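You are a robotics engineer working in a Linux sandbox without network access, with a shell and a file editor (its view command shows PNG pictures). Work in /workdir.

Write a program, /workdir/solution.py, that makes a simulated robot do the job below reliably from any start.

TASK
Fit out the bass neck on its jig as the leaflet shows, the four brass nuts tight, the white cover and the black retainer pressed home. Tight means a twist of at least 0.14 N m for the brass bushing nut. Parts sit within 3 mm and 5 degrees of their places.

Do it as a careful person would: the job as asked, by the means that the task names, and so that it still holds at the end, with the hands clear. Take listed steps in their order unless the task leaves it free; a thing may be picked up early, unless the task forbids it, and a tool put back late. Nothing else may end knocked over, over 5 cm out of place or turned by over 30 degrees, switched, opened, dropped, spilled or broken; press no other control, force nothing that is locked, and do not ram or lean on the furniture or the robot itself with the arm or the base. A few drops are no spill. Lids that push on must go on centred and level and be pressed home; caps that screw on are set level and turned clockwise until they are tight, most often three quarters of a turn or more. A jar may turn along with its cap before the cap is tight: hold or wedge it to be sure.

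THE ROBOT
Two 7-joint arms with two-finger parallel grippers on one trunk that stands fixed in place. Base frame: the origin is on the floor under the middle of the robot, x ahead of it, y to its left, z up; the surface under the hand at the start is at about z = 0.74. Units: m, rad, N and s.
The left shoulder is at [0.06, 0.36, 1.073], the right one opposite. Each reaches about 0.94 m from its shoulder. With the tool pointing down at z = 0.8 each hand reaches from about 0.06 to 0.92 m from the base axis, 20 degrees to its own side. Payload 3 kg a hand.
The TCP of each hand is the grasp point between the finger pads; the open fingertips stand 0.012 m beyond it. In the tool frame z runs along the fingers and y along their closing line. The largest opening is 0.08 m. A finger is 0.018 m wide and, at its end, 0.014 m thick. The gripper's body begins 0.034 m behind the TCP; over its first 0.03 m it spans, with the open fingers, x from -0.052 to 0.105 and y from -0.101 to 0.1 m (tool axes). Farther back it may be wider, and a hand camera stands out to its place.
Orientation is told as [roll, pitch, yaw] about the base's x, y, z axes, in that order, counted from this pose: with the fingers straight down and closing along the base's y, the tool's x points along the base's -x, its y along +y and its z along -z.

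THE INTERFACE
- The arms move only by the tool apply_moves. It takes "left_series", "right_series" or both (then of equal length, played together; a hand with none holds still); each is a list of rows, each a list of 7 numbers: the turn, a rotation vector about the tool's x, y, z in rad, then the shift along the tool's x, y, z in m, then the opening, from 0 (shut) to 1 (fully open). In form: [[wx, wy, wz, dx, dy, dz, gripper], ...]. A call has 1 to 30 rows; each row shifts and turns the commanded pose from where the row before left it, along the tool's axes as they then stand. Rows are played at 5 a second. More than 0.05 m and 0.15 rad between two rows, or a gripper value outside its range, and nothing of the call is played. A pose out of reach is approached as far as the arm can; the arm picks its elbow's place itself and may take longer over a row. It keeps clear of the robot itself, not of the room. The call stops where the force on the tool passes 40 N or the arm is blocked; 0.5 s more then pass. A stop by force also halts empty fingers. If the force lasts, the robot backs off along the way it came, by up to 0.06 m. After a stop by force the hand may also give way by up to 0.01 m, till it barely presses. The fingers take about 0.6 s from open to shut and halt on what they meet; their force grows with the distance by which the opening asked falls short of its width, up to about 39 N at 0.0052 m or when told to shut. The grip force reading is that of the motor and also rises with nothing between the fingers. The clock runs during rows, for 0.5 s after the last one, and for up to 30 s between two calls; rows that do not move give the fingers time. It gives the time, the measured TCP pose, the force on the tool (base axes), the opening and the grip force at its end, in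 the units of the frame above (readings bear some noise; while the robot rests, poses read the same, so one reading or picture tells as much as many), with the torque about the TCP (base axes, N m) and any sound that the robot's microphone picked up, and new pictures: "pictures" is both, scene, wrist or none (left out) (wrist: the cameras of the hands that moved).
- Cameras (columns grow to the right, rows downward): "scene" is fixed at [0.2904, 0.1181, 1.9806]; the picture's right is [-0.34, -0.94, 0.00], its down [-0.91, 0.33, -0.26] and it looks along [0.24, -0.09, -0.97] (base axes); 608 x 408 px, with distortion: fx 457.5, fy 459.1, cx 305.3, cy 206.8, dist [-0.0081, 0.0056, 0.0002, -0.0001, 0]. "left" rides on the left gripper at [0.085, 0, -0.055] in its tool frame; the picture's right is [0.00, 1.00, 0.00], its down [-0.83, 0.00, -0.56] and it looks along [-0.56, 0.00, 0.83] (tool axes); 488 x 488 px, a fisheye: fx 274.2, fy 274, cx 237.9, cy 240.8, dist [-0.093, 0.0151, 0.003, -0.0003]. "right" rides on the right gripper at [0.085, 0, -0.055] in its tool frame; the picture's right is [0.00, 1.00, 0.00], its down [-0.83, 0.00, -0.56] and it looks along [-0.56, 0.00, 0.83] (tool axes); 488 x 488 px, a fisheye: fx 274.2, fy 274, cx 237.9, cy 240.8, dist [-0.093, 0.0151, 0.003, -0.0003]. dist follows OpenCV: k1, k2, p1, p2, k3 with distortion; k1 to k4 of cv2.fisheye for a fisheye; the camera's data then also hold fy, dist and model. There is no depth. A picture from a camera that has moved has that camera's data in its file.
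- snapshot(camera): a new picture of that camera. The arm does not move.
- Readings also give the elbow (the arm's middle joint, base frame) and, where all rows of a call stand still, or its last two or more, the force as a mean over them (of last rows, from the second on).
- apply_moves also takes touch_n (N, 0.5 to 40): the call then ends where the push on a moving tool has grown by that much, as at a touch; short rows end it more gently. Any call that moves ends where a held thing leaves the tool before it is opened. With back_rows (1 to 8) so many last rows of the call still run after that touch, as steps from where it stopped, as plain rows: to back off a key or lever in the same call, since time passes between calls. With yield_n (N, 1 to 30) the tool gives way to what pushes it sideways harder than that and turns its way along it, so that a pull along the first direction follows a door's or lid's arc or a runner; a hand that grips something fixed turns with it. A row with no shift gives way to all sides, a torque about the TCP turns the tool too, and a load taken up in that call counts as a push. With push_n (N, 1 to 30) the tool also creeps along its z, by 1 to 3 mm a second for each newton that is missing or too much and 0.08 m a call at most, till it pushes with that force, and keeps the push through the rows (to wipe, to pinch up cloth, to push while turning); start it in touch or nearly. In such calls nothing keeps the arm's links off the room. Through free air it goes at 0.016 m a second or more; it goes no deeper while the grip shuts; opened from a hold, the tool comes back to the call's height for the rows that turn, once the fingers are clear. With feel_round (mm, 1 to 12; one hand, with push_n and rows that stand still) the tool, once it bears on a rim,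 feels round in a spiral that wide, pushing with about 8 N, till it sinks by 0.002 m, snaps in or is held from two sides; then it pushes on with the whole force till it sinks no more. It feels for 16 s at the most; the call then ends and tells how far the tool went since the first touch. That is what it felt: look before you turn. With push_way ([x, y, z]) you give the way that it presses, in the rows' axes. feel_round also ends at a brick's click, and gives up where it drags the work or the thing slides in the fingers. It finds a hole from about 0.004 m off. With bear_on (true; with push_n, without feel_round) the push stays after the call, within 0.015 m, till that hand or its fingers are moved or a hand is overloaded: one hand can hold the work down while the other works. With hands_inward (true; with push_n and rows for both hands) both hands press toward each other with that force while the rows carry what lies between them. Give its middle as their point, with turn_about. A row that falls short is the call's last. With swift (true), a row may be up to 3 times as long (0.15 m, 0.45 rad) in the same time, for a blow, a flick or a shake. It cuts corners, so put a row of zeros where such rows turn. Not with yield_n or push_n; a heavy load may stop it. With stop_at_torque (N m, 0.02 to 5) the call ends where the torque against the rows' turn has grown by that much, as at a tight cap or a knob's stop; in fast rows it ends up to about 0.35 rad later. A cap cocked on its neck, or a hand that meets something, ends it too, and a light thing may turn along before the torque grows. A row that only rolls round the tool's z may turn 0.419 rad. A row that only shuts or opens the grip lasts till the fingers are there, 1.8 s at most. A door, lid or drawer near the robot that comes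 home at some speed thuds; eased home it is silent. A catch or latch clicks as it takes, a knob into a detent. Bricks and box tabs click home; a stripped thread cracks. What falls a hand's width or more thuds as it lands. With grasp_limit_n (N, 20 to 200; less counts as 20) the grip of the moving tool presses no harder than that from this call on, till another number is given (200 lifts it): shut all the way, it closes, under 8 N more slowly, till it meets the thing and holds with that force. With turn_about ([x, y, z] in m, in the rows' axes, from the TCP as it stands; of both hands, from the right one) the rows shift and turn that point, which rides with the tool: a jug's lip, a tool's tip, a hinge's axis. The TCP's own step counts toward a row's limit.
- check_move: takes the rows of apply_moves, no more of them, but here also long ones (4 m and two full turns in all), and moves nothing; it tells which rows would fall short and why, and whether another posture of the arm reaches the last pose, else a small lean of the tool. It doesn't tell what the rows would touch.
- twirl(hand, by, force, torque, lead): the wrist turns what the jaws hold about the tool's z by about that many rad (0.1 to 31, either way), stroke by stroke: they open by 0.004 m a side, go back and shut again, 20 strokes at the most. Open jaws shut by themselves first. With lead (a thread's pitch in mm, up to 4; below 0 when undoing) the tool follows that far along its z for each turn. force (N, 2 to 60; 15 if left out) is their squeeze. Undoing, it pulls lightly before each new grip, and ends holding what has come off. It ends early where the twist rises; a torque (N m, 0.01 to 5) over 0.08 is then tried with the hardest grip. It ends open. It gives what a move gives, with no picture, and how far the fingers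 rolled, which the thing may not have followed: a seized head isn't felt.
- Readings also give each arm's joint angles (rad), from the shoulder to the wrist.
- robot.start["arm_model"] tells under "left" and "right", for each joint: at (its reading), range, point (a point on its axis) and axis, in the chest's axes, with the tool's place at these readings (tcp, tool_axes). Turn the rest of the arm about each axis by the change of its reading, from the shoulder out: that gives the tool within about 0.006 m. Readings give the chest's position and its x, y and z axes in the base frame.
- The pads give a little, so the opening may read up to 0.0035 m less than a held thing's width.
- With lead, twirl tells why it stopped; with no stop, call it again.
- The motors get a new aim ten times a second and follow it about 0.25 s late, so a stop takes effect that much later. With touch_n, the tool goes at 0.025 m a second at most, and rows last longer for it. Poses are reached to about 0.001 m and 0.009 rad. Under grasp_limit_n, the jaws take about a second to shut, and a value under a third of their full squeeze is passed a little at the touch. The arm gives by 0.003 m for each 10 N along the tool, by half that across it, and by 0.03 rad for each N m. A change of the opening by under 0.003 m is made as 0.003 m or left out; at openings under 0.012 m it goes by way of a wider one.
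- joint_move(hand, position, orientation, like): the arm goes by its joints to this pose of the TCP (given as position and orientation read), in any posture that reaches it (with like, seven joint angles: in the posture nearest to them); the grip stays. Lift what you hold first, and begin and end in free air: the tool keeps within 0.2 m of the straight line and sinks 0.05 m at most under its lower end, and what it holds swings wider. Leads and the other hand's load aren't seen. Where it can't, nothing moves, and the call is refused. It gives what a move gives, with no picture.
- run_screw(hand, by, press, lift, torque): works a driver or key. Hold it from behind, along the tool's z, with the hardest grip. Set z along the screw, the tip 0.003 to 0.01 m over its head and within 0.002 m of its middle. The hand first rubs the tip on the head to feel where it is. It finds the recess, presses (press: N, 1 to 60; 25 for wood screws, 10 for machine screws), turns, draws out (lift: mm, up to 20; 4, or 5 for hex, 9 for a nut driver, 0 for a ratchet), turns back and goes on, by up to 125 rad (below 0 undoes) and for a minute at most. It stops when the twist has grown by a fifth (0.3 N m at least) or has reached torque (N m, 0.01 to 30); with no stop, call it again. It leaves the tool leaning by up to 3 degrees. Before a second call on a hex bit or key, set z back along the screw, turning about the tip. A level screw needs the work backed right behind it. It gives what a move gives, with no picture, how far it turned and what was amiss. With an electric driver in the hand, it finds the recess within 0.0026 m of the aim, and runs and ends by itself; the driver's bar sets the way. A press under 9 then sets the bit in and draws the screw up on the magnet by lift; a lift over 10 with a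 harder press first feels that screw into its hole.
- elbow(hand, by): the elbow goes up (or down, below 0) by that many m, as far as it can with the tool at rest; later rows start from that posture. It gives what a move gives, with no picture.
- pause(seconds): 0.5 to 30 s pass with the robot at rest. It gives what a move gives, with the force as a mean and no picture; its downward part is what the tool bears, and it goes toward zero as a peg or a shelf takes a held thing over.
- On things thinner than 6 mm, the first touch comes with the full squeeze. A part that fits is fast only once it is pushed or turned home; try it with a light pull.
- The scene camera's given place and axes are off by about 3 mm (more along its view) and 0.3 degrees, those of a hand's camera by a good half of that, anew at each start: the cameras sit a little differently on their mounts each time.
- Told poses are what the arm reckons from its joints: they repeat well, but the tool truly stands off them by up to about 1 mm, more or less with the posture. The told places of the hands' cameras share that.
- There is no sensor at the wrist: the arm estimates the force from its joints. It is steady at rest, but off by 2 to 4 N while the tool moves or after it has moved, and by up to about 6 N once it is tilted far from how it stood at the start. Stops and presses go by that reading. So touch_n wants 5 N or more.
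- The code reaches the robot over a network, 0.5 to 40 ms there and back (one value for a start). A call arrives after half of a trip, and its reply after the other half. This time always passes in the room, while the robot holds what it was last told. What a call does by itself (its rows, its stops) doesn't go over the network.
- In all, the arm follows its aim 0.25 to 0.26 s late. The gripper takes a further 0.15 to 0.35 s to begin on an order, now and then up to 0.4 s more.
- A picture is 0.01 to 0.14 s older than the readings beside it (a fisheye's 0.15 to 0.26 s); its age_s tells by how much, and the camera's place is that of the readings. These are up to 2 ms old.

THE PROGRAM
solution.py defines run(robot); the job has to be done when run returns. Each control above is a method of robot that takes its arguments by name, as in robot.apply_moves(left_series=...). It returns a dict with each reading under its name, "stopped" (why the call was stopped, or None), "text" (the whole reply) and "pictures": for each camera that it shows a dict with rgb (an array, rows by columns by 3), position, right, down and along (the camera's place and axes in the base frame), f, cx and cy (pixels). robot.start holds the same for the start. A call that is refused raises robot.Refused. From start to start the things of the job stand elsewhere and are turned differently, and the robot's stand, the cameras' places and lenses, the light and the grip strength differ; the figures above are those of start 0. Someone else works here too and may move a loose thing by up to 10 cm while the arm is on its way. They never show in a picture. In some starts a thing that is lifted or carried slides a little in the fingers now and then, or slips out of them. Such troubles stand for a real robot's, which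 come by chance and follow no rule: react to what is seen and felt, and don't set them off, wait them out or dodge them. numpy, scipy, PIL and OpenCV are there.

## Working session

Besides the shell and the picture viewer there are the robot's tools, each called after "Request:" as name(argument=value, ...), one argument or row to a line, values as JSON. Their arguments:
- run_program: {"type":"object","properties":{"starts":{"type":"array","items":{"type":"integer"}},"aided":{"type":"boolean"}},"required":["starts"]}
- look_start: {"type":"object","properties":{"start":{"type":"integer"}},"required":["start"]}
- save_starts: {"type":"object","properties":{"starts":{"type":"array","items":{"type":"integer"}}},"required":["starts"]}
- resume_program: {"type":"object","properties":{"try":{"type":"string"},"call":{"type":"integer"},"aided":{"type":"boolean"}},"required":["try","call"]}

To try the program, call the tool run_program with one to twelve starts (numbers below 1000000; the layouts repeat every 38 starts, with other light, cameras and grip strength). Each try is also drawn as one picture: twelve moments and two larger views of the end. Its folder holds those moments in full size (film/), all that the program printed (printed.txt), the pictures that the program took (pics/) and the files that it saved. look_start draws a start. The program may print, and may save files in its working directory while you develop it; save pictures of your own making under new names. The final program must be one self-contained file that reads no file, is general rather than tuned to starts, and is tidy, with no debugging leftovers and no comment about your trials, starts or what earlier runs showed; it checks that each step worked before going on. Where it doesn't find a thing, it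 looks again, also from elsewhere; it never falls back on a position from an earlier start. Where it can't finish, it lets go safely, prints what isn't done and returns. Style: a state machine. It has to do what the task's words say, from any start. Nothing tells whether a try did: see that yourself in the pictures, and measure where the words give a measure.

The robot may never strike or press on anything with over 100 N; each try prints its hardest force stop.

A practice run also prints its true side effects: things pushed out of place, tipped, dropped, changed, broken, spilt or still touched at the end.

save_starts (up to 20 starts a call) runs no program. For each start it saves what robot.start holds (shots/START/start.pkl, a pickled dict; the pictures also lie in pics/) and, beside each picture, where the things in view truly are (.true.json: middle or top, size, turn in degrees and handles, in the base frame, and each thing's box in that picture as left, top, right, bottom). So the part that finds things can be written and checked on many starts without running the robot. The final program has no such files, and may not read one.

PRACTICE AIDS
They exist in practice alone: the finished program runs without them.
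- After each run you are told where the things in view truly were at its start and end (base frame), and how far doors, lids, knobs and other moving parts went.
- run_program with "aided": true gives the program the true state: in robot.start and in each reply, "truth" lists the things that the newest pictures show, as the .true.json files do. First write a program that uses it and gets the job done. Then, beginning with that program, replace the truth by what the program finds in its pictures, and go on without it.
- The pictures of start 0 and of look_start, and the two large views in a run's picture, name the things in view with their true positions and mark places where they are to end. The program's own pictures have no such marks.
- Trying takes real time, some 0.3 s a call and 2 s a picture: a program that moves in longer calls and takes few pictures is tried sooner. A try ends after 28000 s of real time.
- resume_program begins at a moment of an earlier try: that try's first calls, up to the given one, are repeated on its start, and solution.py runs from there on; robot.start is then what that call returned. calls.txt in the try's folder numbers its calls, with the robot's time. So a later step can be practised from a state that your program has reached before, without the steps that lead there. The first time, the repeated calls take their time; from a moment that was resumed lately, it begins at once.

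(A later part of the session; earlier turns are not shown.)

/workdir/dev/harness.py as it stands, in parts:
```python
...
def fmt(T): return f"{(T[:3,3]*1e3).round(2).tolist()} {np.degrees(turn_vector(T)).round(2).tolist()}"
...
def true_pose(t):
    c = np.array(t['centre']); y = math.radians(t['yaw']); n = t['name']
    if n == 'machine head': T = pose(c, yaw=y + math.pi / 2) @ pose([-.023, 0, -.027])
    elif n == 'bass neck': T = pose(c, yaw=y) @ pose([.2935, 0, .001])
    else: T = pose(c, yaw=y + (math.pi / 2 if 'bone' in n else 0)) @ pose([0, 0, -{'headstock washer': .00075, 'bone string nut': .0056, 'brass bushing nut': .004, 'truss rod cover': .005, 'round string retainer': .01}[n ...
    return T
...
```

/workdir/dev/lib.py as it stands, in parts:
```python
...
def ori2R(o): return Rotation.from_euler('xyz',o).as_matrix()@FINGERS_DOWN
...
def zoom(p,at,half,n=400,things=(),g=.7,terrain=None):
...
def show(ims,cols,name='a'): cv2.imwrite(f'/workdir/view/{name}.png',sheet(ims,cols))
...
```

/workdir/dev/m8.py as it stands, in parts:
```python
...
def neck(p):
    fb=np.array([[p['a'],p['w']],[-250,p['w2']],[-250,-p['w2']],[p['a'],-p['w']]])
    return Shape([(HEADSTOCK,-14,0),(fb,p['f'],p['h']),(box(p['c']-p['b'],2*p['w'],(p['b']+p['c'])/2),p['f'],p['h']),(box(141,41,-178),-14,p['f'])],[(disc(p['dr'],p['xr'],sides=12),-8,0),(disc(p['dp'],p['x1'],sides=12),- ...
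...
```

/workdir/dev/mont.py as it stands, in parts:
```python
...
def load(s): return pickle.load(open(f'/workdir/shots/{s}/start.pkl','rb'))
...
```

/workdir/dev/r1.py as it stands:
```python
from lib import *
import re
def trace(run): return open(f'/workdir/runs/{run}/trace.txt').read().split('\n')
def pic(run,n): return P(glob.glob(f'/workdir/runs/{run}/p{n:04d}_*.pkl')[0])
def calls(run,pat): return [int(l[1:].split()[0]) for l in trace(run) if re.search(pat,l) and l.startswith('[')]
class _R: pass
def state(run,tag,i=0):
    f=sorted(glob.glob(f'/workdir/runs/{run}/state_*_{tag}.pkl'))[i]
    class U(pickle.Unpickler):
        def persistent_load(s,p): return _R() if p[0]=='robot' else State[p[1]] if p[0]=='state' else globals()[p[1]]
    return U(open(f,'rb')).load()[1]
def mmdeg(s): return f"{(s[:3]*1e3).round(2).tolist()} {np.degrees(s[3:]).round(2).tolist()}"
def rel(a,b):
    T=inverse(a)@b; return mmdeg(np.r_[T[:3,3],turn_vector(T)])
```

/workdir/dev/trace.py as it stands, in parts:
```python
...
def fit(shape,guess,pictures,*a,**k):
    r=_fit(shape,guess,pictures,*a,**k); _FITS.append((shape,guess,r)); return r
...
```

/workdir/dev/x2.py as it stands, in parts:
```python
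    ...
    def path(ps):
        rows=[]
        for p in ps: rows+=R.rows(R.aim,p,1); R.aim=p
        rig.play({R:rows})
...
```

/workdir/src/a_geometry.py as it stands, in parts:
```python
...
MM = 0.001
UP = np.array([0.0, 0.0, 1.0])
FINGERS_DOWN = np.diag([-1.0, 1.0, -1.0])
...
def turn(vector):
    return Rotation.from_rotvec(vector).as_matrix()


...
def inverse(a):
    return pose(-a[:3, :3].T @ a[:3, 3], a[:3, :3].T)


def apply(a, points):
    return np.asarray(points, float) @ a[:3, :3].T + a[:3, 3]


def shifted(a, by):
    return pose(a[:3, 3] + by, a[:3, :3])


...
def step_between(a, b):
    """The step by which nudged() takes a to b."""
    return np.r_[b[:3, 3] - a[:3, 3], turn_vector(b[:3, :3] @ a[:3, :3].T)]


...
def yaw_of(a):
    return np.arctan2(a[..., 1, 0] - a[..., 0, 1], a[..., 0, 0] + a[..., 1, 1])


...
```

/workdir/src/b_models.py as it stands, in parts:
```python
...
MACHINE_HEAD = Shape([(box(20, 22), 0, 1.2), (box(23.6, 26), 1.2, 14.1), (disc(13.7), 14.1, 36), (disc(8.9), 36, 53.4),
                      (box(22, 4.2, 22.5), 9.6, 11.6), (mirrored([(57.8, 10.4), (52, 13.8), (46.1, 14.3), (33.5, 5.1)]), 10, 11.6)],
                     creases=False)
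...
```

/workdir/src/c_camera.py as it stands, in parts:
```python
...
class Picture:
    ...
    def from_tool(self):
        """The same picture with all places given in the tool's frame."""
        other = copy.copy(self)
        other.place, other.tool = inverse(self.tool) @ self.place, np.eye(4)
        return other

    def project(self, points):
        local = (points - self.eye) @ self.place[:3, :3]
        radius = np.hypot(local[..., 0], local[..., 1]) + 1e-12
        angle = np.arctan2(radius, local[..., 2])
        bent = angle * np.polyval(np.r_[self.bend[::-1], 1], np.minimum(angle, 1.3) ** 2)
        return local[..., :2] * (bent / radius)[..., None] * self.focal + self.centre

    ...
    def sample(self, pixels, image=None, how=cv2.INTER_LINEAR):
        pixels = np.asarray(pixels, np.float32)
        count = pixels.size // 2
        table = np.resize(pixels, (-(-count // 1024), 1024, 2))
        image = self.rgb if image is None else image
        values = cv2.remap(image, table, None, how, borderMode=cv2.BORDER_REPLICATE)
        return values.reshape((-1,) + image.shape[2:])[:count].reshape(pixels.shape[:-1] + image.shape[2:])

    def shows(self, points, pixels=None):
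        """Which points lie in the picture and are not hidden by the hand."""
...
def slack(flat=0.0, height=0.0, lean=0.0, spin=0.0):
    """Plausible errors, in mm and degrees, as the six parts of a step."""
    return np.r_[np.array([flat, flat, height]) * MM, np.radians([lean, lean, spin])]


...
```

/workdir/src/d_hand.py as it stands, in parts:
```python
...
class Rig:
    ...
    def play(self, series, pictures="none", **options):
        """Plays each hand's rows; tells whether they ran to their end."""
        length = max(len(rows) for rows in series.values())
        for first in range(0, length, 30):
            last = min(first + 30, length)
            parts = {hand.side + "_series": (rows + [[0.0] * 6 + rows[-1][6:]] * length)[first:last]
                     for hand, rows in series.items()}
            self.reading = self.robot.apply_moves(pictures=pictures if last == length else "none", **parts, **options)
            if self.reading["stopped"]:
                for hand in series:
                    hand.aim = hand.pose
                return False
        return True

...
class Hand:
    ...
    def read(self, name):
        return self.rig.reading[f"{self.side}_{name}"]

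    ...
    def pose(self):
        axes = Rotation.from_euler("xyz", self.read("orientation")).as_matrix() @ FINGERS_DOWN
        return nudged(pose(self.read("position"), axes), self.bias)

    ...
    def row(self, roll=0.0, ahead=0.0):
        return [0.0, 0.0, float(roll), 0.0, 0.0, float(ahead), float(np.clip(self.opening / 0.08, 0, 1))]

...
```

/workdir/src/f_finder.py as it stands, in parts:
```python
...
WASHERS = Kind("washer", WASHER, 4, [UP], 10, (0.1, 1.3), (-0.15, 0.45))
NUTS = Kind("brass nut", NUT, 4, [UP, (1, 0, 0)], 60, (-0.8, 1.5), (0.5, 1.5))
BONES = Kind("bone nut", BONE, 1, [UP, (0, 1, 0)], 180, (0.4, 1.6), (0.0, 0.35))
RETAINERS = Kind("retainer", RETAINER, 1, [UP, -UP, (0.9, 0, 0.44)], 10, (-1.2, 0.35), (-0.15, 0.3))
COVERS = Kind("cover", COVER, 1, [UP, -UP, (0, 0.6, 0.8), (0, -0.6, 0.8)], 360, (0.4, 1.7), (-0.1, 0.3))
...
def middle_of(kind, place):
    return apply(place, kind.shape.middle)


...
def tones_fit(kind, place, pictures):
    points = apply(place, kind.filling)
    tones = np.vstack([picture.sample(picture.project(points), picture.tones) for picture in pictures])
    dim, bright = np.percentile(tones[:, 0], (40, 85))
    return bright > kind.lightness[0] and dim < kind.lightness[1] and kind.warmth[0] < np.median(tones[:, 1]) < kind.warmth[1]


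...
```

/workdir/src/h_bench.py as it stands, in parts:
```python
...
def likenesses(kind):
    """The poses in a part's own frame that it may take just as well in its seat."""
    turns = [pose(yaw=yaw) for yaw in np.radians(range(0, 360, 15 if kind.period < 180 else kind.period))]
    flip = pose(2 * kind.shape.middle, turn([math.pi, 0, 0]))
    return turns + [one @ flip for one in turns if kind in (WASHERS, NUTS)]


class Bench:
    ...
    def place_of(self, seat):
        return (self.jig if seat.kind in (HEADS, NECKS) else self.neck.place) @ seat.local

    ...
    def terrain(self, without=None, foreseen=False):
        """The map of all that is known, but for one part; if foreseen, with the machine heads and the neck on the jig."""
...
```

View /workdir/view/a.png

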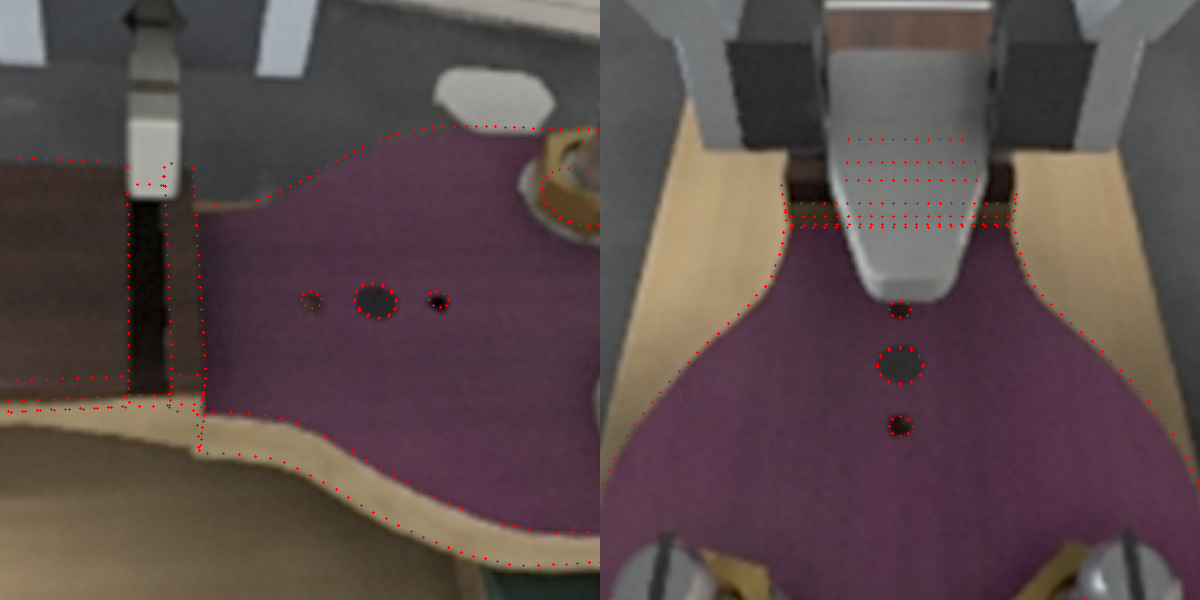

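```bash
cd /workdir/dev && cat > r4.py <<'E'
from r1 import *
exec(open('harness.py').read().split('def true_pose')[1].split('def find_state')[0].join(['def true_pose','']))
ims=[]
for run,n in (('019_start4',157),('019_start6',86),('019_start4',140),('019_start4',108)):
    p=pic(run,n); t=min([t for t in p.truth if t['name']=='machine head'],key=lambda t:np.linalg.norm(np.array(t['centre'])-p.tool[:3,3])); T=true_pose(t)
    H=inverse(p.tool)@T; print(run,n,fmt(H),t['yaw'],t['tilt'])
    ideal=pose([0,0,.023],H[:3,:3]); ideal[:2,3]=0
    ims.append(zoom(p,p.tool[:3,3]-UP*.005,.04,500,[(MACHINE_HEAD,p.tool@ideal)],g=.8))
show(ims,2)
E
python3 r4.py
```

```text
019_start4 157 [-1.51, 1.25, 29.78] [23.95, 178.37, -0.21] 90.0 0
019_start6 86 [-0.51, -0.1, 29.89] [-134.99, 118.98, 0.07] -97.0 1
019_start4 140 [0.42, 1.41, 29.14] [-89.67, 156.06, -0.09] -90.0 0
019_start4 108 [-0.26, 0.52, 28.96] [90.1, -155.73, -0.33] -90.0 0
```

View /workdir/view/a.png

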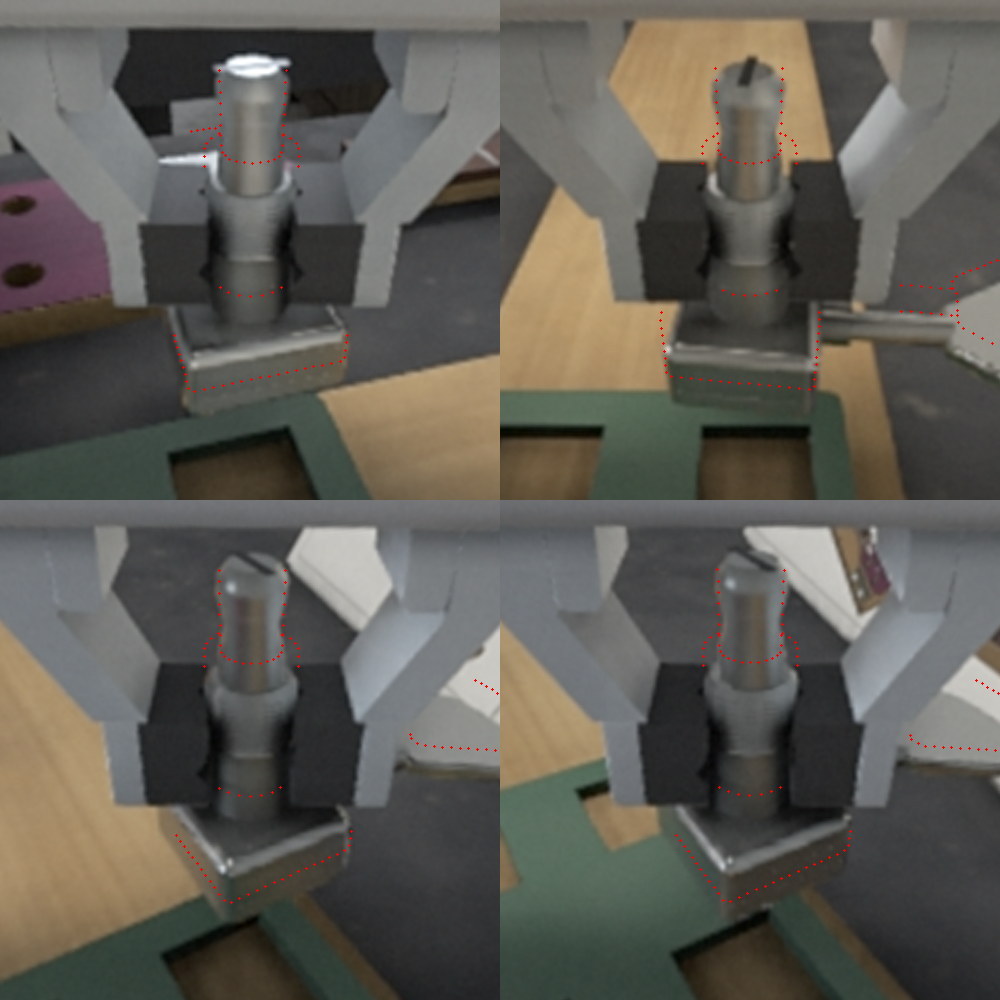

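```bash
cd /workdir/dev && cat > r4.py <<'E'
from r1 import *
exec(open('harness.py').read().split('def true_pose')[1].split('def find_state')[0].join(['def true_pose','']))
ims=[]
for run,n in (('019_start4',157),('019_start6',86),('019_start4',140)):
    p=pic(run,n); t=min([t for t in p.truth if t['name']=='machine head'],key=lambda t:np.linalg.norm(np.array(t['centre'])-p.tool[:3,3])); T=true_pose(t)
    H=inverse(p.tool)@T; ideal=pose([0,0,.029],turn([0,0,0])@H[:3,:3])
    for x in (-2.5,0,2.5):
        f=fit(MACHINE_HEAD,shifted(ideal,[x*MM,0,0]),[p.from_tool()],np.r_[2*MM,.5*MM,2*MM,np.radians([2,8,5])],(5,3,2,1.5,1.5))
        print(run,n,x,mmdeg(step_between(ideal,f.place)),round(f.support,2),f.count)
        if x!=-2.5: ims.append(zoom(p,p.tool[:3,3]-UP*.005,.036,420,[(MACHINE_HEAD,p.tool@f.place)],g=.8))
show(ims[0::2]+ims[1::2],3)
E
python3 r4.py; grep -n "^15[0-9] " ../runs/019_start4/log.txt | cut -c1-330 | sed 's/apply_moves//'
```

```text
019_start4 157 -2.5 [-0.12, -0.54, -1.31] [1.15, -2.59, 0.79] 0.58 85
019_start4 157 0 [-0.1, -0.54, -1.28] [1.16, -2.46, 0.71] 0.58 85
019_start4 157 2.5 [0.18, -0.47, -1.11] [0.76, -5.65, 2.61] 0.48 98
019_start6 86 -2.5 [-2.1, -0.1, 1.4] [-0.1, 0.94, 1.07] 0.54 163
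019_start6 86 0 [0.07, 0.14, 0.71] [-0.52, 0.89, -1.35] 0.61 166
019_start6 86 2.5 [3.1, 0.46, -0.04] [-0.62, 2.59, -3.62] 0.45 168
019_start4 140 -2.5 [-0.42, -0.06, -0.15] [0.01, 0.88, -0.73] 0.6 114
019_start4 140 0 [-0.16, -0.08, -0.28] [-0.01, 1.0, 0.28] 0.58 116
019_start4 140 2.5 [-0.88, -0.31, 1.1] [0.35, -0.51, 0.72] 0.53 129
150:150 t=317.2  {'right_series': '1 rows sum [0.0, 0.0, 0.0, 0.0, 0.0, 0.0] g=0.246'} -> stop=None position=[0.3971, -0.4313, 0.816] orientation=[0.002, -0.005, -0.743] force=[0.3, 0.3, -0.3] torque=[-0.03, -0.01, 0.04] width=0.0203 grasp_force=0.1 :: 
151:151 t=318.2  {'right_series': '2 rows sum [-0.0006, 0.0037, 0.0071, -0.0012, -0.0004, 0.0307] g=0.246'} -> stop=None position=[0.3977, -0.4324, 0.7857] orientation=[-0.002, 0.002, -0.754] force=[-1.5, 0.1, 0.5] torque=[-0.02, -0.23, -0.03] width=0.0203 grasp_force=0.0 :: 
152:152 t=319.5  {'right_series': '4 rows sum [-0.0005, -0.0003, -0.0015, -0.0004, 0.0, 0.0154] g=0.246', 'touch_n': 7} -> stop=None position=[0.3984, -0.4333, 0.7699] orientation=[0.0, 0.002, -0.754] force=[-0.6, 0.4, 2.2] torque=[0.02, -0.17, 0.03] width=0.0203 grasp_force=0.0 :: 
153:153 t=320.6  {'right_series': '1 rows sum [0.0, 0.0, 0.0, 0.0, 0.0, 0.0] g=0.000'} -> stop=None position=[0.3984, -0.4333, 0.7699] orientation=[0.0, 0.002, -0.754] force=[-0.6, 0.4, 2.1] torque=[0.01, -0.16, 0.01] width=0.0129 grasp_force=36.1 :: 
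154:154 t=321.6  {'right_series': '2 rows sum [0.0, 0.0, 0.0, 0.0, 0.0, -0.015] g=0.000'} -> stop=None position=[0.3983, -0.4336, 0.7851] orientation=[0.0, 0.002, -0.754] force=[0.7, -0.5, 0.1] torque=[0.0, 0.02, 0.08] width=0.0129 grasp_force=36.2 :: 
155:155 t=328.1  {'right_series': '30 rows sum [0.0017, 0.0008, -3.6317, -0.2527, 0.0421, -0.0792] g=0.000'} -> stop=None position=[0.5907, 0.0058, 0.8639] orientation=[0.0, -0.002, 2.878] force=[-0.7, -1.1, 0.1] torque=[0.03, -0.15, 0.04] width=0.0129 grasp_force=36.2 :: 
156:156 t=329.1  {'right_series': '2 rows sum [0.0, 0.0, 0.0, -0.0, -0.0, 0.0223] g=0.000'} -> stop=None position=[0.5902, 0.0063, 0.8422] orientation=[-0.002, 0.0, 2.877] force=[-0.9, -0.3, -0.1] torque=[0.04, -0.17, 0.04] width=0.0129 grasp_force=35.6 :: 
157:157 t=329.8  {'right_series': '1 rows sum [0.0, 0.0, 0.0, 0.0, 0.0, 0.0] g=0.000'} -> stop=None position=[0.5903, 0.0058, 0.8417] orientation=[-0.002, 0.0, 2.877] force=[-0.4, -0.7, -0.4] torque=[0.06, -0.14, 0.05] width=0.0129 grasp_force=36.4 :: 
158:158 t=331.4  {'right_series': '4 rows sum [-0.0208, 0.0354, -0.0042, -0.0003, 0.0005, 0.0322] g=0.000'} -> stop=None position=[0.5897, 0.0056, 0.8092] orientation=[0.019, 0.039, 2.883] force=[-1.0, 0.9, -0.5] torque=[-0.12, -0.2, 0.11] width=0.0129 grasp_force=36.1 :: 
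159:159 t=332.7  {'right_series': '4 rows sum [-0.0005, -0.0017, 0.0001, 0.0006, 0.0002, -0.0002] g=0.000'} -> stop=None position=[0.5913, 0.0051, 0.8095] orientation=[0.023, 0.031, 2.885] force=[-0.1, 1.1, -0.8] torque=[-0.2, -0.09, 0.07] width=0.0129 grasp_force=36.3 :: 
```

View /workdir/view/a.png

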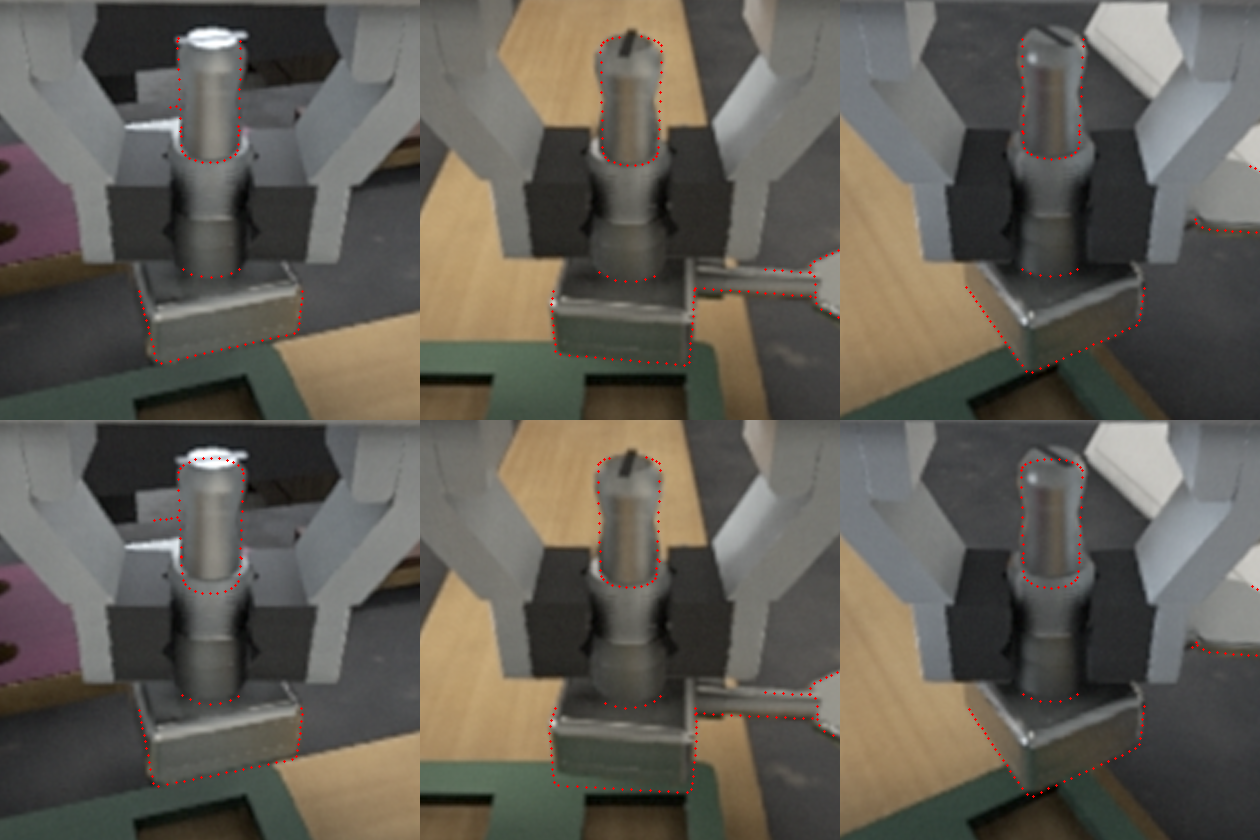

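```bash
cd /workdir/dev && cat > r5.py <<'E'
from r1 import *
NM={'machine':'machine head','washer':'headstock washer','brass':'brass bushing nut','bone':'bone string nut','retainer':'round string retainer','cover':'truss rod cover'}
for run in ('019_start4','019_start6','019_start7','019_start5'):
    kind=None; out=[]
    for l in trace(run):
        if ' MOVE ' in l: kind=l.split(' MOVE ')[1].split()[0]
        if ' sure ' in l: n0=int(l[1:].split()[0]); 
        if ' grasp ' in l: ng=int(l[1:].split()[0])
        if ' inhand ' in l and int(l[1:].split()[0])<800:
            n=int(l[1:].split()[0]); p=pic(run,n); p0=pic(run,n0)
            L=[x for x in open(f'/workdir/runs/{run}/log.txt') if x.startswith(f'{ng} ')][0]
            pos,ori=[np.array(eval(re.search(k+r'=(\[.*?\])',L).group(1))) for k in ('position','orientation')]
            G=pose(pos,ori2R(ori))
            def near(tr,T): 
                c=[t for t in tr if t['name']==NM[kind]]; 
                return min(c,key=lambda t:np.linalg.norm(np.array(t['centre'])-T[:3,3])) if c else None
            a,b=near(p0.truth,G),near(p.truth,p.tool)
            if a and b:
                ya=a['yaw']-math.degrees(yaw_of(G[:3,:3]@FINGERS_DOWN)); yb=b['yaw']-math.degrees(yaw_of(p.tool[:3,:3]@FINGERS_DOWN))
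                d=(apply(inverse(p.tool),b['centre'])-apply(inverse(G),a['centre']))*1e3
                out.append(f"{n} {kind[:4]} {d.round(1).tolist()} y{(yb-ya+180)%360-180:.0f} t{b['tilt']}{' WIDE' if 'WIDE' in l else ''}")
    print(run,' | '.join(out))
E
python3 r5.py
```

```text
019_start4 57 bras [0.4, 1.0, -0.6] y1 t1 | 90 bras [0.5, 0.9, -0.5] y-10 t0 WIDE | 108 mach [1.0, 0.2, 0.1] y-0 t0 | 124 mach [1.8, 0.0, -0.8] y-0 t0 | 140 mach [1.3, 0.6, -0.6] y0 t0 | 157 mach [-1.3, 1.0, -0.1] y0 t0 WIDE | 206 wash [-2.1, 0.2, -0.4] y-13 t1 WIDE | 221 wash [-0.6, 0.0, -0.5] y-0 t1 | 239 wash [-0.4, -0.9, -0.9] y-1 t2 | 257 wash [0.5, 0.2, -0.9] y-1 t1 | 275 bras [0.3, 0.7, -0.4] y-0 t0 | 356 bras [1.2, -0.5, 1.8] y1 t3 WIDE | 456 bras [0.3, 0.5, -0.8] y-0 t0 | 552 bras [1.0, -0.2, -0.9] y-0 t0 | 647 bone [1.8, 0.1, 0.1] y0 t1 | 665 reta [1.0, -0.3, -1.7] y0 t0 | 689 cove [0.6, 1.4, -0.7] y-0 t0
019_start6 57 mach [-0.5, 0.4, -1.2] y0 t0 | 71 mach [-0.7, -0.0, -1.0] y-0 t0 | 86 mach [2.5, 0.3, -0.5] y-7 t1 WIDE | 104 mach [0.6, -0.3, -0.7] y-0 t0 | 176 wash [-0.1, -1.6, -0.8] y-5 t2 | 214 wash [0.1, -0.1, -0.8] y-6 t1 | 237 wash [-0.1, -1.3, -2.3] y-6 t1 WIDE | 257 wash [-0.6, -1.2, -1.2] y-0 t180
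019_start7 61 cove [-0.4, 0.6, -1.3] y-1 t1 | 80 mach [-0.7, -0.7, -0.9] y-0 t0 | 94 mach [1.9, 1.3, -0.8] y1 t0 | 126 mach [0.8, 1.4, -0.9] y1 t0 | 139 mach [-0.3, -0.2, -0.1] y-0 t0 | 186 wash [0.1, -1.3, -0.9] y9 t0 | 203 wash [0.0, -0.5, -0.4] y-1 t0 | 217 wash [-0.1, -0.1, -0.6] y-0 t0 | 239 wash [0.5, -0.3, -0.7] y-10 t0 | 254 bras [0.0, -1.3, -1.2] y0 t1 | 344 bras [-0.3, -0.0, -0.4] y1 t0 | 441 bras [-1.0, -1.7, -0.5] y0 t0 | 538 bras [-0.1, -0.5, -0.9] y1 t0 | 646 bone [-2.2, 0.2, 1.0] y0 t1 | 654 bone [-1.8, -0.4, 0.7] y-0 t1 | 661 bone [-2.1, -0.7, 0.1] y0 t1 | 673 bone [-1.9, 0.3, 0.4] y0 t1 | 693 reta [-0.8, 0.4, -1.7] y-1 t1 | 726 cove [2.6, -1.2, -1.3] y-1 t1 WIDE
019_start5 83 cove [-0.8, 0.7, -2.2] y2 t3 WIDE | 116 mach [-0.5, 1.1, -1.3] y0 t0 | 130 mach [0.7, 1.2, -1.2] y0 t0 | 146 mach [-1.2, 1.3, -1.3] y-0 t0 | 164 mach [-2.3, 0.3, -1.5] y-1 t0 WIDE | 211 wash [-1.1, 1.4, -1.5] y-1 t1 | 232 wash [-0.3, 1.0, -1.0] y-1 t1 | 251 wash [0.0, 0.9, -0.5] y-0 t1 | 264 wash [-4.1, 0.6, -1.4] y-19 t1 WIDE | 287 bras [0.5, 0.2, -1.4] y1 t0 | 361 bras [-0.4, 1.3, -1.3] y-0 t0 | 457 bras [-0.0, 0.2, -1.2] y-0 t0 | 539 bras [-0.1, 1.0, -1.4] y0 t1 | 642 bone [-0.3, 1.3, -0.6] y-0 t0 | 661 bone [-1.4, 0.1, -0.8] y1 t0 | 678 reta [-0.4, 0.8, -1.4] y1 t0 | 735 cove [-0.5, 0.9, -1.7] y1 t1 WIDE | 752 cove [0.5, 0.7, -1.0] y0 t1 | 785 cove [0.2, 1.5, -1.4] y0 t1
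```

```bash
cd /workdir && cat > dev/lg.sh <<'E'
#!/bin/bash
# lg.sh run first last
awk -v a=$2 -v b=$3 '$1>=a && $1<=b' /workdir/runs/$1/log.txt | sed -E "s/apply_moves \{'//; s/_series': '/ /; s/ rows sum//; s/position=/p=/; s/orientation=/o=/; s/ grasp_force=/ gf=/; s/stop=None //; s/stop=stopped in row ([0-9]+) \(\w+ hand\): (.{24})[^=]*p=/STOP\1 \2 p=/; s/stops so far[^|]*\|?//; s/stopped in row.*//; s/, / /g; s/'push_way': \[[^]]*\]//; s/torque=/T=/; s/force=/F=/; s/width=/w=/" | cut -c1-${4:-300}
E
chmod +x dev/lg.sh; dev/lg.sh 019_start7 706 710; echo; dev/lg.sh 019_start7 719 724; echo; dev/lg.sh 019_start4 284 309 230; python3 - <<'E'
import pickle
s=pickle.load(open('/workdir/shots/4/start.pkl','rb')); m=s['arm_model']['right']; print(m['range'], m['at']); print([k for k in s.keys()])
E
```

```text
706 t=1174.2 right 17 [0.0032 0.0029 -2.1066 0.392 -0.0343 0.0486] g=0.345'} -> p=[0.3872 -0.4448 0.804] o=[0.0 0.002 2.11] F=[0.4 2.3 0.1] T=[-0.16 0.19 -0.08] w=0.028 gf=0.0 :: 
707 t=1174.8 right 1 [0.0 0.0 0.0 0.0 0.0 0.0] g=0.345'} -> p=[0.3874 -0.4448 0.8044] o=[0.0 0.002 2.11] F=[-0.2 1.6 0.6] T=[-0.12 0.15 -0.13] w=0.028 gf=0.1 :: 
708 t=1175.8 right 2 [0.0001 -0.0003 0.0023 -0.0003 0.0011 0.0305] g=0.345'} -> p=[0.3863 -0.4453 0.7736] o=[0.0 0.002 2.11] F=[-0.5 1.1 1.2] T=[-0.22 0.13 -0.07] w=0.028 gf=0.0 :: 
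709 t=1177.1 right 4 [-0.0002 -0.0001 0.0012 -0.0004 0.0003 0.0154] g=0.345' 'touch_n': 7} -> p=[0.3858 -0.4454 0.7591] o=[0.0 0.002 2.11] F=[-0.1 0.9 1.5] T=[-0.26 0.09 -0.18] w=0.028 gf=0.0 :: 
710 t=1178.1 pause {'seconds': 0.5} -> p=[0.3859 -0.4453 0.7586] o=[0.0 0.002 2.11] F=[-0.3 2.3 0.5] T=[-0.42 0.07 -0.2] w=0.028 gf=0.2 :: 

719 t=1196.3 right 27 [0.1761 -0.1026 -3.672 0.0104 -0.0062 0.0885] g=0.345'} -> p=[0.3857 -0.4447 0.802] o=[-0.005 0.001 2.11] F=[0.0 0.7 0.6] T=[-0.12 0.0 -0.18] w=0.028 gf=0.1 :: 
720 t=1197.0 right 1 [0.0 0.0 0.0 0.0 0.0 0.0] g=0.345'} -> p=[0.3857 -0.4447 0.802] o=[-0.003 0.002 2.105] F=[-0.9 0.1 1.0] T=[-0.03 -0.12 -0.18] w=0.028 gf=0.1 :: 
721 t=1198.1 right 2 [-0.0038 0.0007 0.0008 -0.0001 0.0002 0.0295] g=0.345'} -> p=[0.3848 -0.4449 0.7727] o=[0.004 -0.003 2.105] F=[1.3 2.0 -0.1] T=[-0.32 0.23 -0.19] w=0.028 gf=0.0 :: 
722 t=1199.4 right 4 [0.0009 0.0017 -0.0012 0.0001 -0.0002 0.015] g=0.345' 'touch_n': 7} -> p=[0.3855 -0.4448 0.7571] o=[0.004 -0.003 2.105] F=[0.2 1.5 1.3] T=[-0.24 0.21 -0.06] w=0.028 gf=0.0 :: 
723 t=1200.5 right 1 [0.0 0.0 0.0 0.0 0.0 0.0] g=0.000'} -> p=[0.3855 -0.4448 0.7571] o=[0.004 -0.003 2.105] F=[0.2 1.5 1.3] T=[-0.25 0.21 -0.06] w=0.0203 gf=26.2 :: 
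724 t=1201.4 right 2 [0.0 0.0 0.0 -0.0 0.0 -0.015] g=0.000'} -> p=[0.3855 -0.4448 0.7717] o=[0.004 -0.003 2.105] F=[1.0 1.7 -0.6] T=[-0.14 0.25 -0.23] w=0.0203 gf=25.7 :: 

284 t=516.3 right 1 [-0.0041 -0.0105 -0.009 0.0 0.0001 0.0121] g=0.337'} -> p=[0.6399 -0.0599 0.8541] o=[0.006 0.007 1.307] F=[-0.1 -0.1 -0.8] T=[0.05 0.02 0.11] w=0.028 gf=0.1 :: 
285 t=517.4 right 3 [0.0019 -0.0029 -0.0001 0.0001 -0.0 0.0251] g=0.337'} -> p=[0.6392 -0.0602 0.8294] o=[0.002 0.0 1.307] F=[-0.4 0.7 -0.8] T=[-0.03 0.0 0.08] w=0.028 gf=0.1 :: 
286 t=518.7 right 4 [0.0003 -0.0001 -0.0001 -0.0 -0.0002 0.0002] g=0.337'} -> p=[0.6396 -0.0601 0.8292] o=[0.002 0.0 1.307] F=[-0.4 0.5 -0.2] T=[-0.04 0.0 0.08] w=0.028 gf=0.1 :: 
287 t=519.7 right 2 [0.0 0.0 0.0 -0.0 -0.0 0.008] g=0.337' 'touch_n': 7} -> p=[0.6397 -0.0602 0.8208] o=[0.002 0.0 1.307] F=[-0.8 0.3 0.4] T=[-0.04 -0.08 0.05] w=0.028 gf=0.0 :: 
288 t=521.4 right 6 [0.0 0.0 -2.0944 0.0 0.0 0.0] g=0.337'} -> p=[0.6401 -0.0607 0.8203] o=[-0.004 -0.005 -2.878] F=[-1.4 1.1 1.8] T=[-0.08 -0.08 0.05] w=0.028 gf=0.1 :: 
289 t=522.7 right 1 [0.0 0.0 0.0 0.0 0.0 0.0] g=0.000' 'grasp_limit_n': 27} -> p=[0.6397 -0.06 0.8208] o=[-0.002 -0.005 -2.88] F=[-0.9 0.7 1.7] T=[-0.02 -0.05 0.05] w=0.0185 gf=24.3 :: 
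290 t=525.9 right 11 [0.0 0.0 4.2239 0.0 0.0 0.0007] g=0.000' 'stop_at_torque': 0.17} -> p=[0.6396 -0.0601 0.8203] o=[0.0 -0.002 -0.827] F=[-0.9 1.4 2.7] T=[-0.09 -0.01 0.03] w=0.0185 gf=24.0 :: 
291 t=526.6 right 1 [0.0 0.0 0.2869 0.0 0.0 0.0] g=0.000' 'stop_at_torque': 0.17} -> p=[0.6395 -0.06 0.8203] o=[-0.002 -0.002 -1.112] F=[0.3 1.4 0.8] T=[-0.14 0.04 0.04] w=0.0185 gf=24.6 :: 
292 t=527.7 right 1 [0.0 0.0 0.0 0.0 0.0 0.0] g=0.337'} -> p=[0.6395 -0.0602 0.82] o=[-0.005 0.005 -1.112] F=[0.2 1.3 0.4] T=[-0.13 -0.01 0.03] w=0.0266 gf=0.1 :: 
293 t=531.6 right 13 [0.0 0.0 -5.236 0.0 0.0 0.0] g=0.337'} -> p=[0.6399 -0.06 0.8192] o=[-0.003 -0.002 -2.159] F=[-0.5 0.3 0.8] T=[0.06 -0.1 0.09] w=0.0266 gf=0.0 :: 
294 t=533.5 right 1 [0.0 0.0 0.0 0.0 0.0 0.0] g=0.000' 'grasp_limit_n': 27} -> p=[0.6395 -0.0596 0.8193] o=[-0.003 -0.002 -2.159] F=[-1.0 0.6 0.9] T=[0.07 0.05 0.09] w=0.0185 gf=24.4 :: 
295 t=536.8 right 12 [0.0 0.0 4.9189 0.0 0.0 0.0008] g=0.000' 'stop_at_torque': 0.17} -> p=[0.6393 -0.0599 0.8189] o=[-0.002 0.002 -0.791] F=[-3.4 1.9 2.3] T=[-0.04 -0.01 0.16] w=0.0185 gf=24.3 :: 
296 t=537.5 right 1 [0.0 0.0 0.3199 0.0 0.0 0.0001] g=0.000' 'stop_at_torque': 0.17} -> p=[0.6395 -0.0599 0.8189] o=[-0.005 0.002 -1.113] F=[-2.6 1.4 1.5] T=[0.01 -0.02 0.19] w=0.0185 gf=24.7 :: 
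297 t=538.6 right 1 [0.0 0.0 0.0 0.0 0.0 0.0] g=0.337'} -> p=[0.6395 -0.06 0.8188] o=[-0.005 0.002 -1.112] F=[-0.8 -0.1 0.9] T=[0.01 -0.06 0.18] w=0.0266 gf=0.1 :: 
298 t=541.8 right 13 [0.0 0.0 -5.236 0.0 0.0 0.0] g=0.337'} -> p=[0.6393 -0.0598 0.8184] o=[0.0 -0.002 -2.15] F=[-0.1 0.4 0.8] T=[-0.01 -0.03 0.0] w=0.0266 gf=0.1 :: 
299 t=542.9 right 1 [0.0 0.0 0.0 0.0 0.0 0.0] g=0.000' 'grasp_limit_n': 27} -> p=[0.6397 -0.0602 0.8185] o=[0.0 0.0 -2.159] F=[0.2 0.1 1.5] T=[-0.01 -0.02 -0.04] w=0.0185 gf=24.1 :: 
300 t=546.4 right 12 [0.0 0.0 4.9119 0.0 0.0 0.0008] g=0.000' 'stop_at_torque': 0.17} -> STOP9 the torque grew by the a p=[0.6391 -0.06 0.818] o=[0.002 -0.002 0.89] F=[-0.4 1.3 0.5] T=[-0.22 -0.01 0.05] w=0.0185 gf=25.0 :: 
301 t=547.4 right 2 [0.0 0.0 0.08 0.0 0.0 0.0] g=0.000'} -> p=[0.6391 -0.06 0.818] o=[0.0 -0.002 0.81] F=[0.7 0.9 1.4] T=[-0.07 0.09 0.0] w=0.0185 gf=25.0 :: 
302 t=548.3 right 2 [0.0 0.0 0.08 0.0 0.0 0.0] g=0.000'} -> p=[0.6391 -0.06 0.818] o=[0.0 -0.002 0.729] F=[-0.1 0.8 0.8] T=[-0.1 -0.02 0.03] w=0.0185 gf=24.7 :: 
303 t=549.2 right 2 [0.0 0.0 0.08 0.0 0.0 0.0] g=0.000'} -> p=[0.6391 -0.06 0.8179] o=[0.0 -0.002 0.649] F=[-0.2 0.6 1.1] T=[-0.07 -0.02 0.02] w=0.0185 gf=25.3 :: 
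304 t=550.1 right 2 [0.0 0.0 0.08 0.0 0.0 0.0] g=0.000'} -> p=[0.6391 -0.06 0.8179] o=[0.0 -0.002 0.572] F=[-0.8 0.1 0.9] T=[-0.06 -0.07 0.08] w=0.0185 gf=24.5 :: 
305 t=551.1 right 2 [0.0 0.0 0.08 0.0 0.0 0.0] g=0.000'} -> p=[0.6391 -0.06 0.8179] o=[0.0 -0.002 0.485] F=[-1.0 0.4 0.1] T=[-0.13 -0.06 0.03] w=0.0185 gf=24.5 :: 
306 t=552.0 right 2 [0.0 0.0 0.08 0.0 0.0 0.0] g=0.000'} -> p=[0.6391 -0.06 0.8179] o=[0.0 -0.002 0.408] F=[-0.4 1.0 -0.6] T=[-0.16 -0.1 0.03] w=0.0185 gf=24.9 :: 
307 t=552.9 right 2 [0.0 0.0 0.08 0.0 0.0 0.0] g=0.000'} -> p=[0.6394 -0.0601 0.8179] o=[0.0 0.0 0.33] F=[-1.9 1.8 -0.5] T=[-0.2 -0.01 0.08] w=0.0185 gf=24.9 :: 
308 t=554.3 right 4 [0.0 0.0 1.3249 0.0 0.0 0.0002] g=0.000' 'stop_at_torque': 0.17} -> p=[0.6393 -0.0599 0.8178] o=[0.002 0.0 -0.996] F=[-0.2 -0.6 1.1] T=[0.07 -0.02 0.01] w=0.0185 gf=25.1 :: 
309 t=555.4 right 1 [0.0 0.0 0.0 0.0 0.0 0.0] g=0.337'} -> p=[0.6393 -0.0599 0.8177] o=[0.002 0.0 -0.995] F=[-0.3 -1.2 1.1] T=[0.08 -0.03 0.03] w=0.0266 gf=0.1 :: 
[[-2.86234, 2.86234], [-1.72788, 1.72788], [-2.86234, 2.86234], [0.10472, 3.03687], [-2.86234, 2.86234], [-0.57596, 3.12414], [-3.64774, 2.07694]] [-0.31364, -0.51348, -0.02042, 2.54696, -0.01065, 1.10741, -0.32638]
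['stopped', 'text', 't', 'left_position', 'left_orientation', 'left_force', 'left_torque', 'left_width', 'left_grasp_force', 'left_joint angles', 'left_elbow', 'right_position', 'right_orientation', 'right_force', 'right_torque', 'right_width', 'right_grasp_force', 'right_joint angles', 'right_elbow', 'chest position', 'chest axes', 'pictures', 'arm_model']
```

```bash
cd /workdir/dev && grep -l crack ../runs/019*/log.txt; grep -ho "heard: [a-z ,]*" ../runs/019*/log.txt | sort | uniq -c; cat > r6.py <<'E'
from r1 import *
REF=pickle.load(open('ref.pkl','rb'))
res=collections.defaultdict(list)
for run in ('019_start4','019_start7','019_start5'):
    J=state(run,'WASHERS'); B=J.bench; B.loose=[]; N=REF[run]; B.neck.place=N
    ns=sorted(int(os.path.basename(f)[1:5]) for f in glob.glob(f'/workdir/runs/{run}/p*.pkl')); w=calls(run,'STATE WASHERS')[0]
    NM={WASHERS:'headstock washer',NUTS:'brass bushing nut',BONES:'bone string nut',RETAINERS:'round string retainer',COVERS:'truss rod cover'}
    for n in ns:
        if n<w-6 or n>810: continue
        p=pic(run,n)
        if np.linalg.norm(p.eye-N[:3,3])>.3 or p.width<.004 : continue
        def has(kind,T): return any(t['name']==NM[kind] and np.linalg.norm(np.array(t['centre'])-middle_of(kind,T))<.012 for t in p.truth)
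        for s in B.seats[5:]:
            T=B.place_of(s)
            if s.kind is BONES: T=shifted(T,UP*.0017)
            if not p.shows(middle_of(s.kind,T)[None])[0] or np.linalg.norm(p.eye-T[:3,3])>.26: continue
            if s.kind is WASHERS and has(NUTS,T): continue
            if np.linalg.norm(p.tool[:2,3]-T[:2,3])<.02 and not has(s.kind,T): continue
            G=[shifted(T,UP*h*MM)@l for h in ((0,3,6) if s.kind is NUTS else (0,)) for l in likenesses(s.kind)[:4 if s.kind is NUTS else 1]]
            f=max((fit(s.kind.shape,g,[p],slack(1.2,.5,1.5,4*(s.kind.period>10)),(4,3,2,1.5),B.terrain()) for g in G),key=lambda f:f.support)
            t=p.sample(p.project(apply(f.place,s.kind.filling)),p.tones)
            res[s.kind.name,has(s.kind,T)].append((f.support,np.median(t[:,2]),tones_fit(s.kind,f.place,[p]),f.count))
for k in sorted(res):
    a=np.array(res[k]); print(k,len(a),'support',np.percentile(a[:,0],(0,10,50,90,100)).round(2),'green',np.percentile(a[:,1],(0,10,50,90,100)).round(2),'tones',a[:,2].mean().round(2))
E
time python3 r6.py
```

```text
      1 heard: pop
      6 heard: snap
      1 heard: thud 
('bone nut', False) 66 support [0.13 0.23 0.45 0.59 0.71] green [-0.07 -0.07 -0.06 -0.05 -0.03] tones 0.0
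('bone nut', True) 35 support [0.12 0.4  0.89 0.94 0.95] green [0.01 0.02 0.04 0.04 0.05] tones 1.0
('brass nut', False) 228 support [0.29 0.34 0.41 0.5  0.67] green [-0.37 -0.22 -0.01  0.02  0.15] tones 0.0
('brass nut', True) 313 support [0.56 0.69 0.75 0.82 0.89] green [-0.03  0.04  0.11  0.15  0.17] tones 0.97
('cover', False) 98 support [0.09 0.11 0.18 0.27 0.4 ] green [-0.47 -0.45 -0.42 -0.27  0.02] tones 0.21
('cover', True) 15 support [0.7  0.72 0.77 0.81 0.87] green [0.01 0.01 0.02 0.02 0.02] tones 1.0
('retainer', False) 102 support [0.02 0.1  0.19 0.27 0.42] green [-0.46 -0.43 -0.38 -0.31 -0.05] tones 0.78
('retainer', True) 36 support [0.5  0.54 0.68 0.79 0.88] green [-0.02 -0.01 -0.    0.    0.01] tones 0.97
('washer', False) 91 support [0.22 0.25 0.32 0.38 0.41] green [-0.4  -0.36 -0.26 -0.13 -0.06] tones 0.66
('washer', True) 176 support [0.43 0.6  0.68 0.8  0.95] green [-0.04 -0.02  0.    0.01  0.13] tones 0.96
real	2m9.656s
user	2m8.729s
sys	0m0.322s
```

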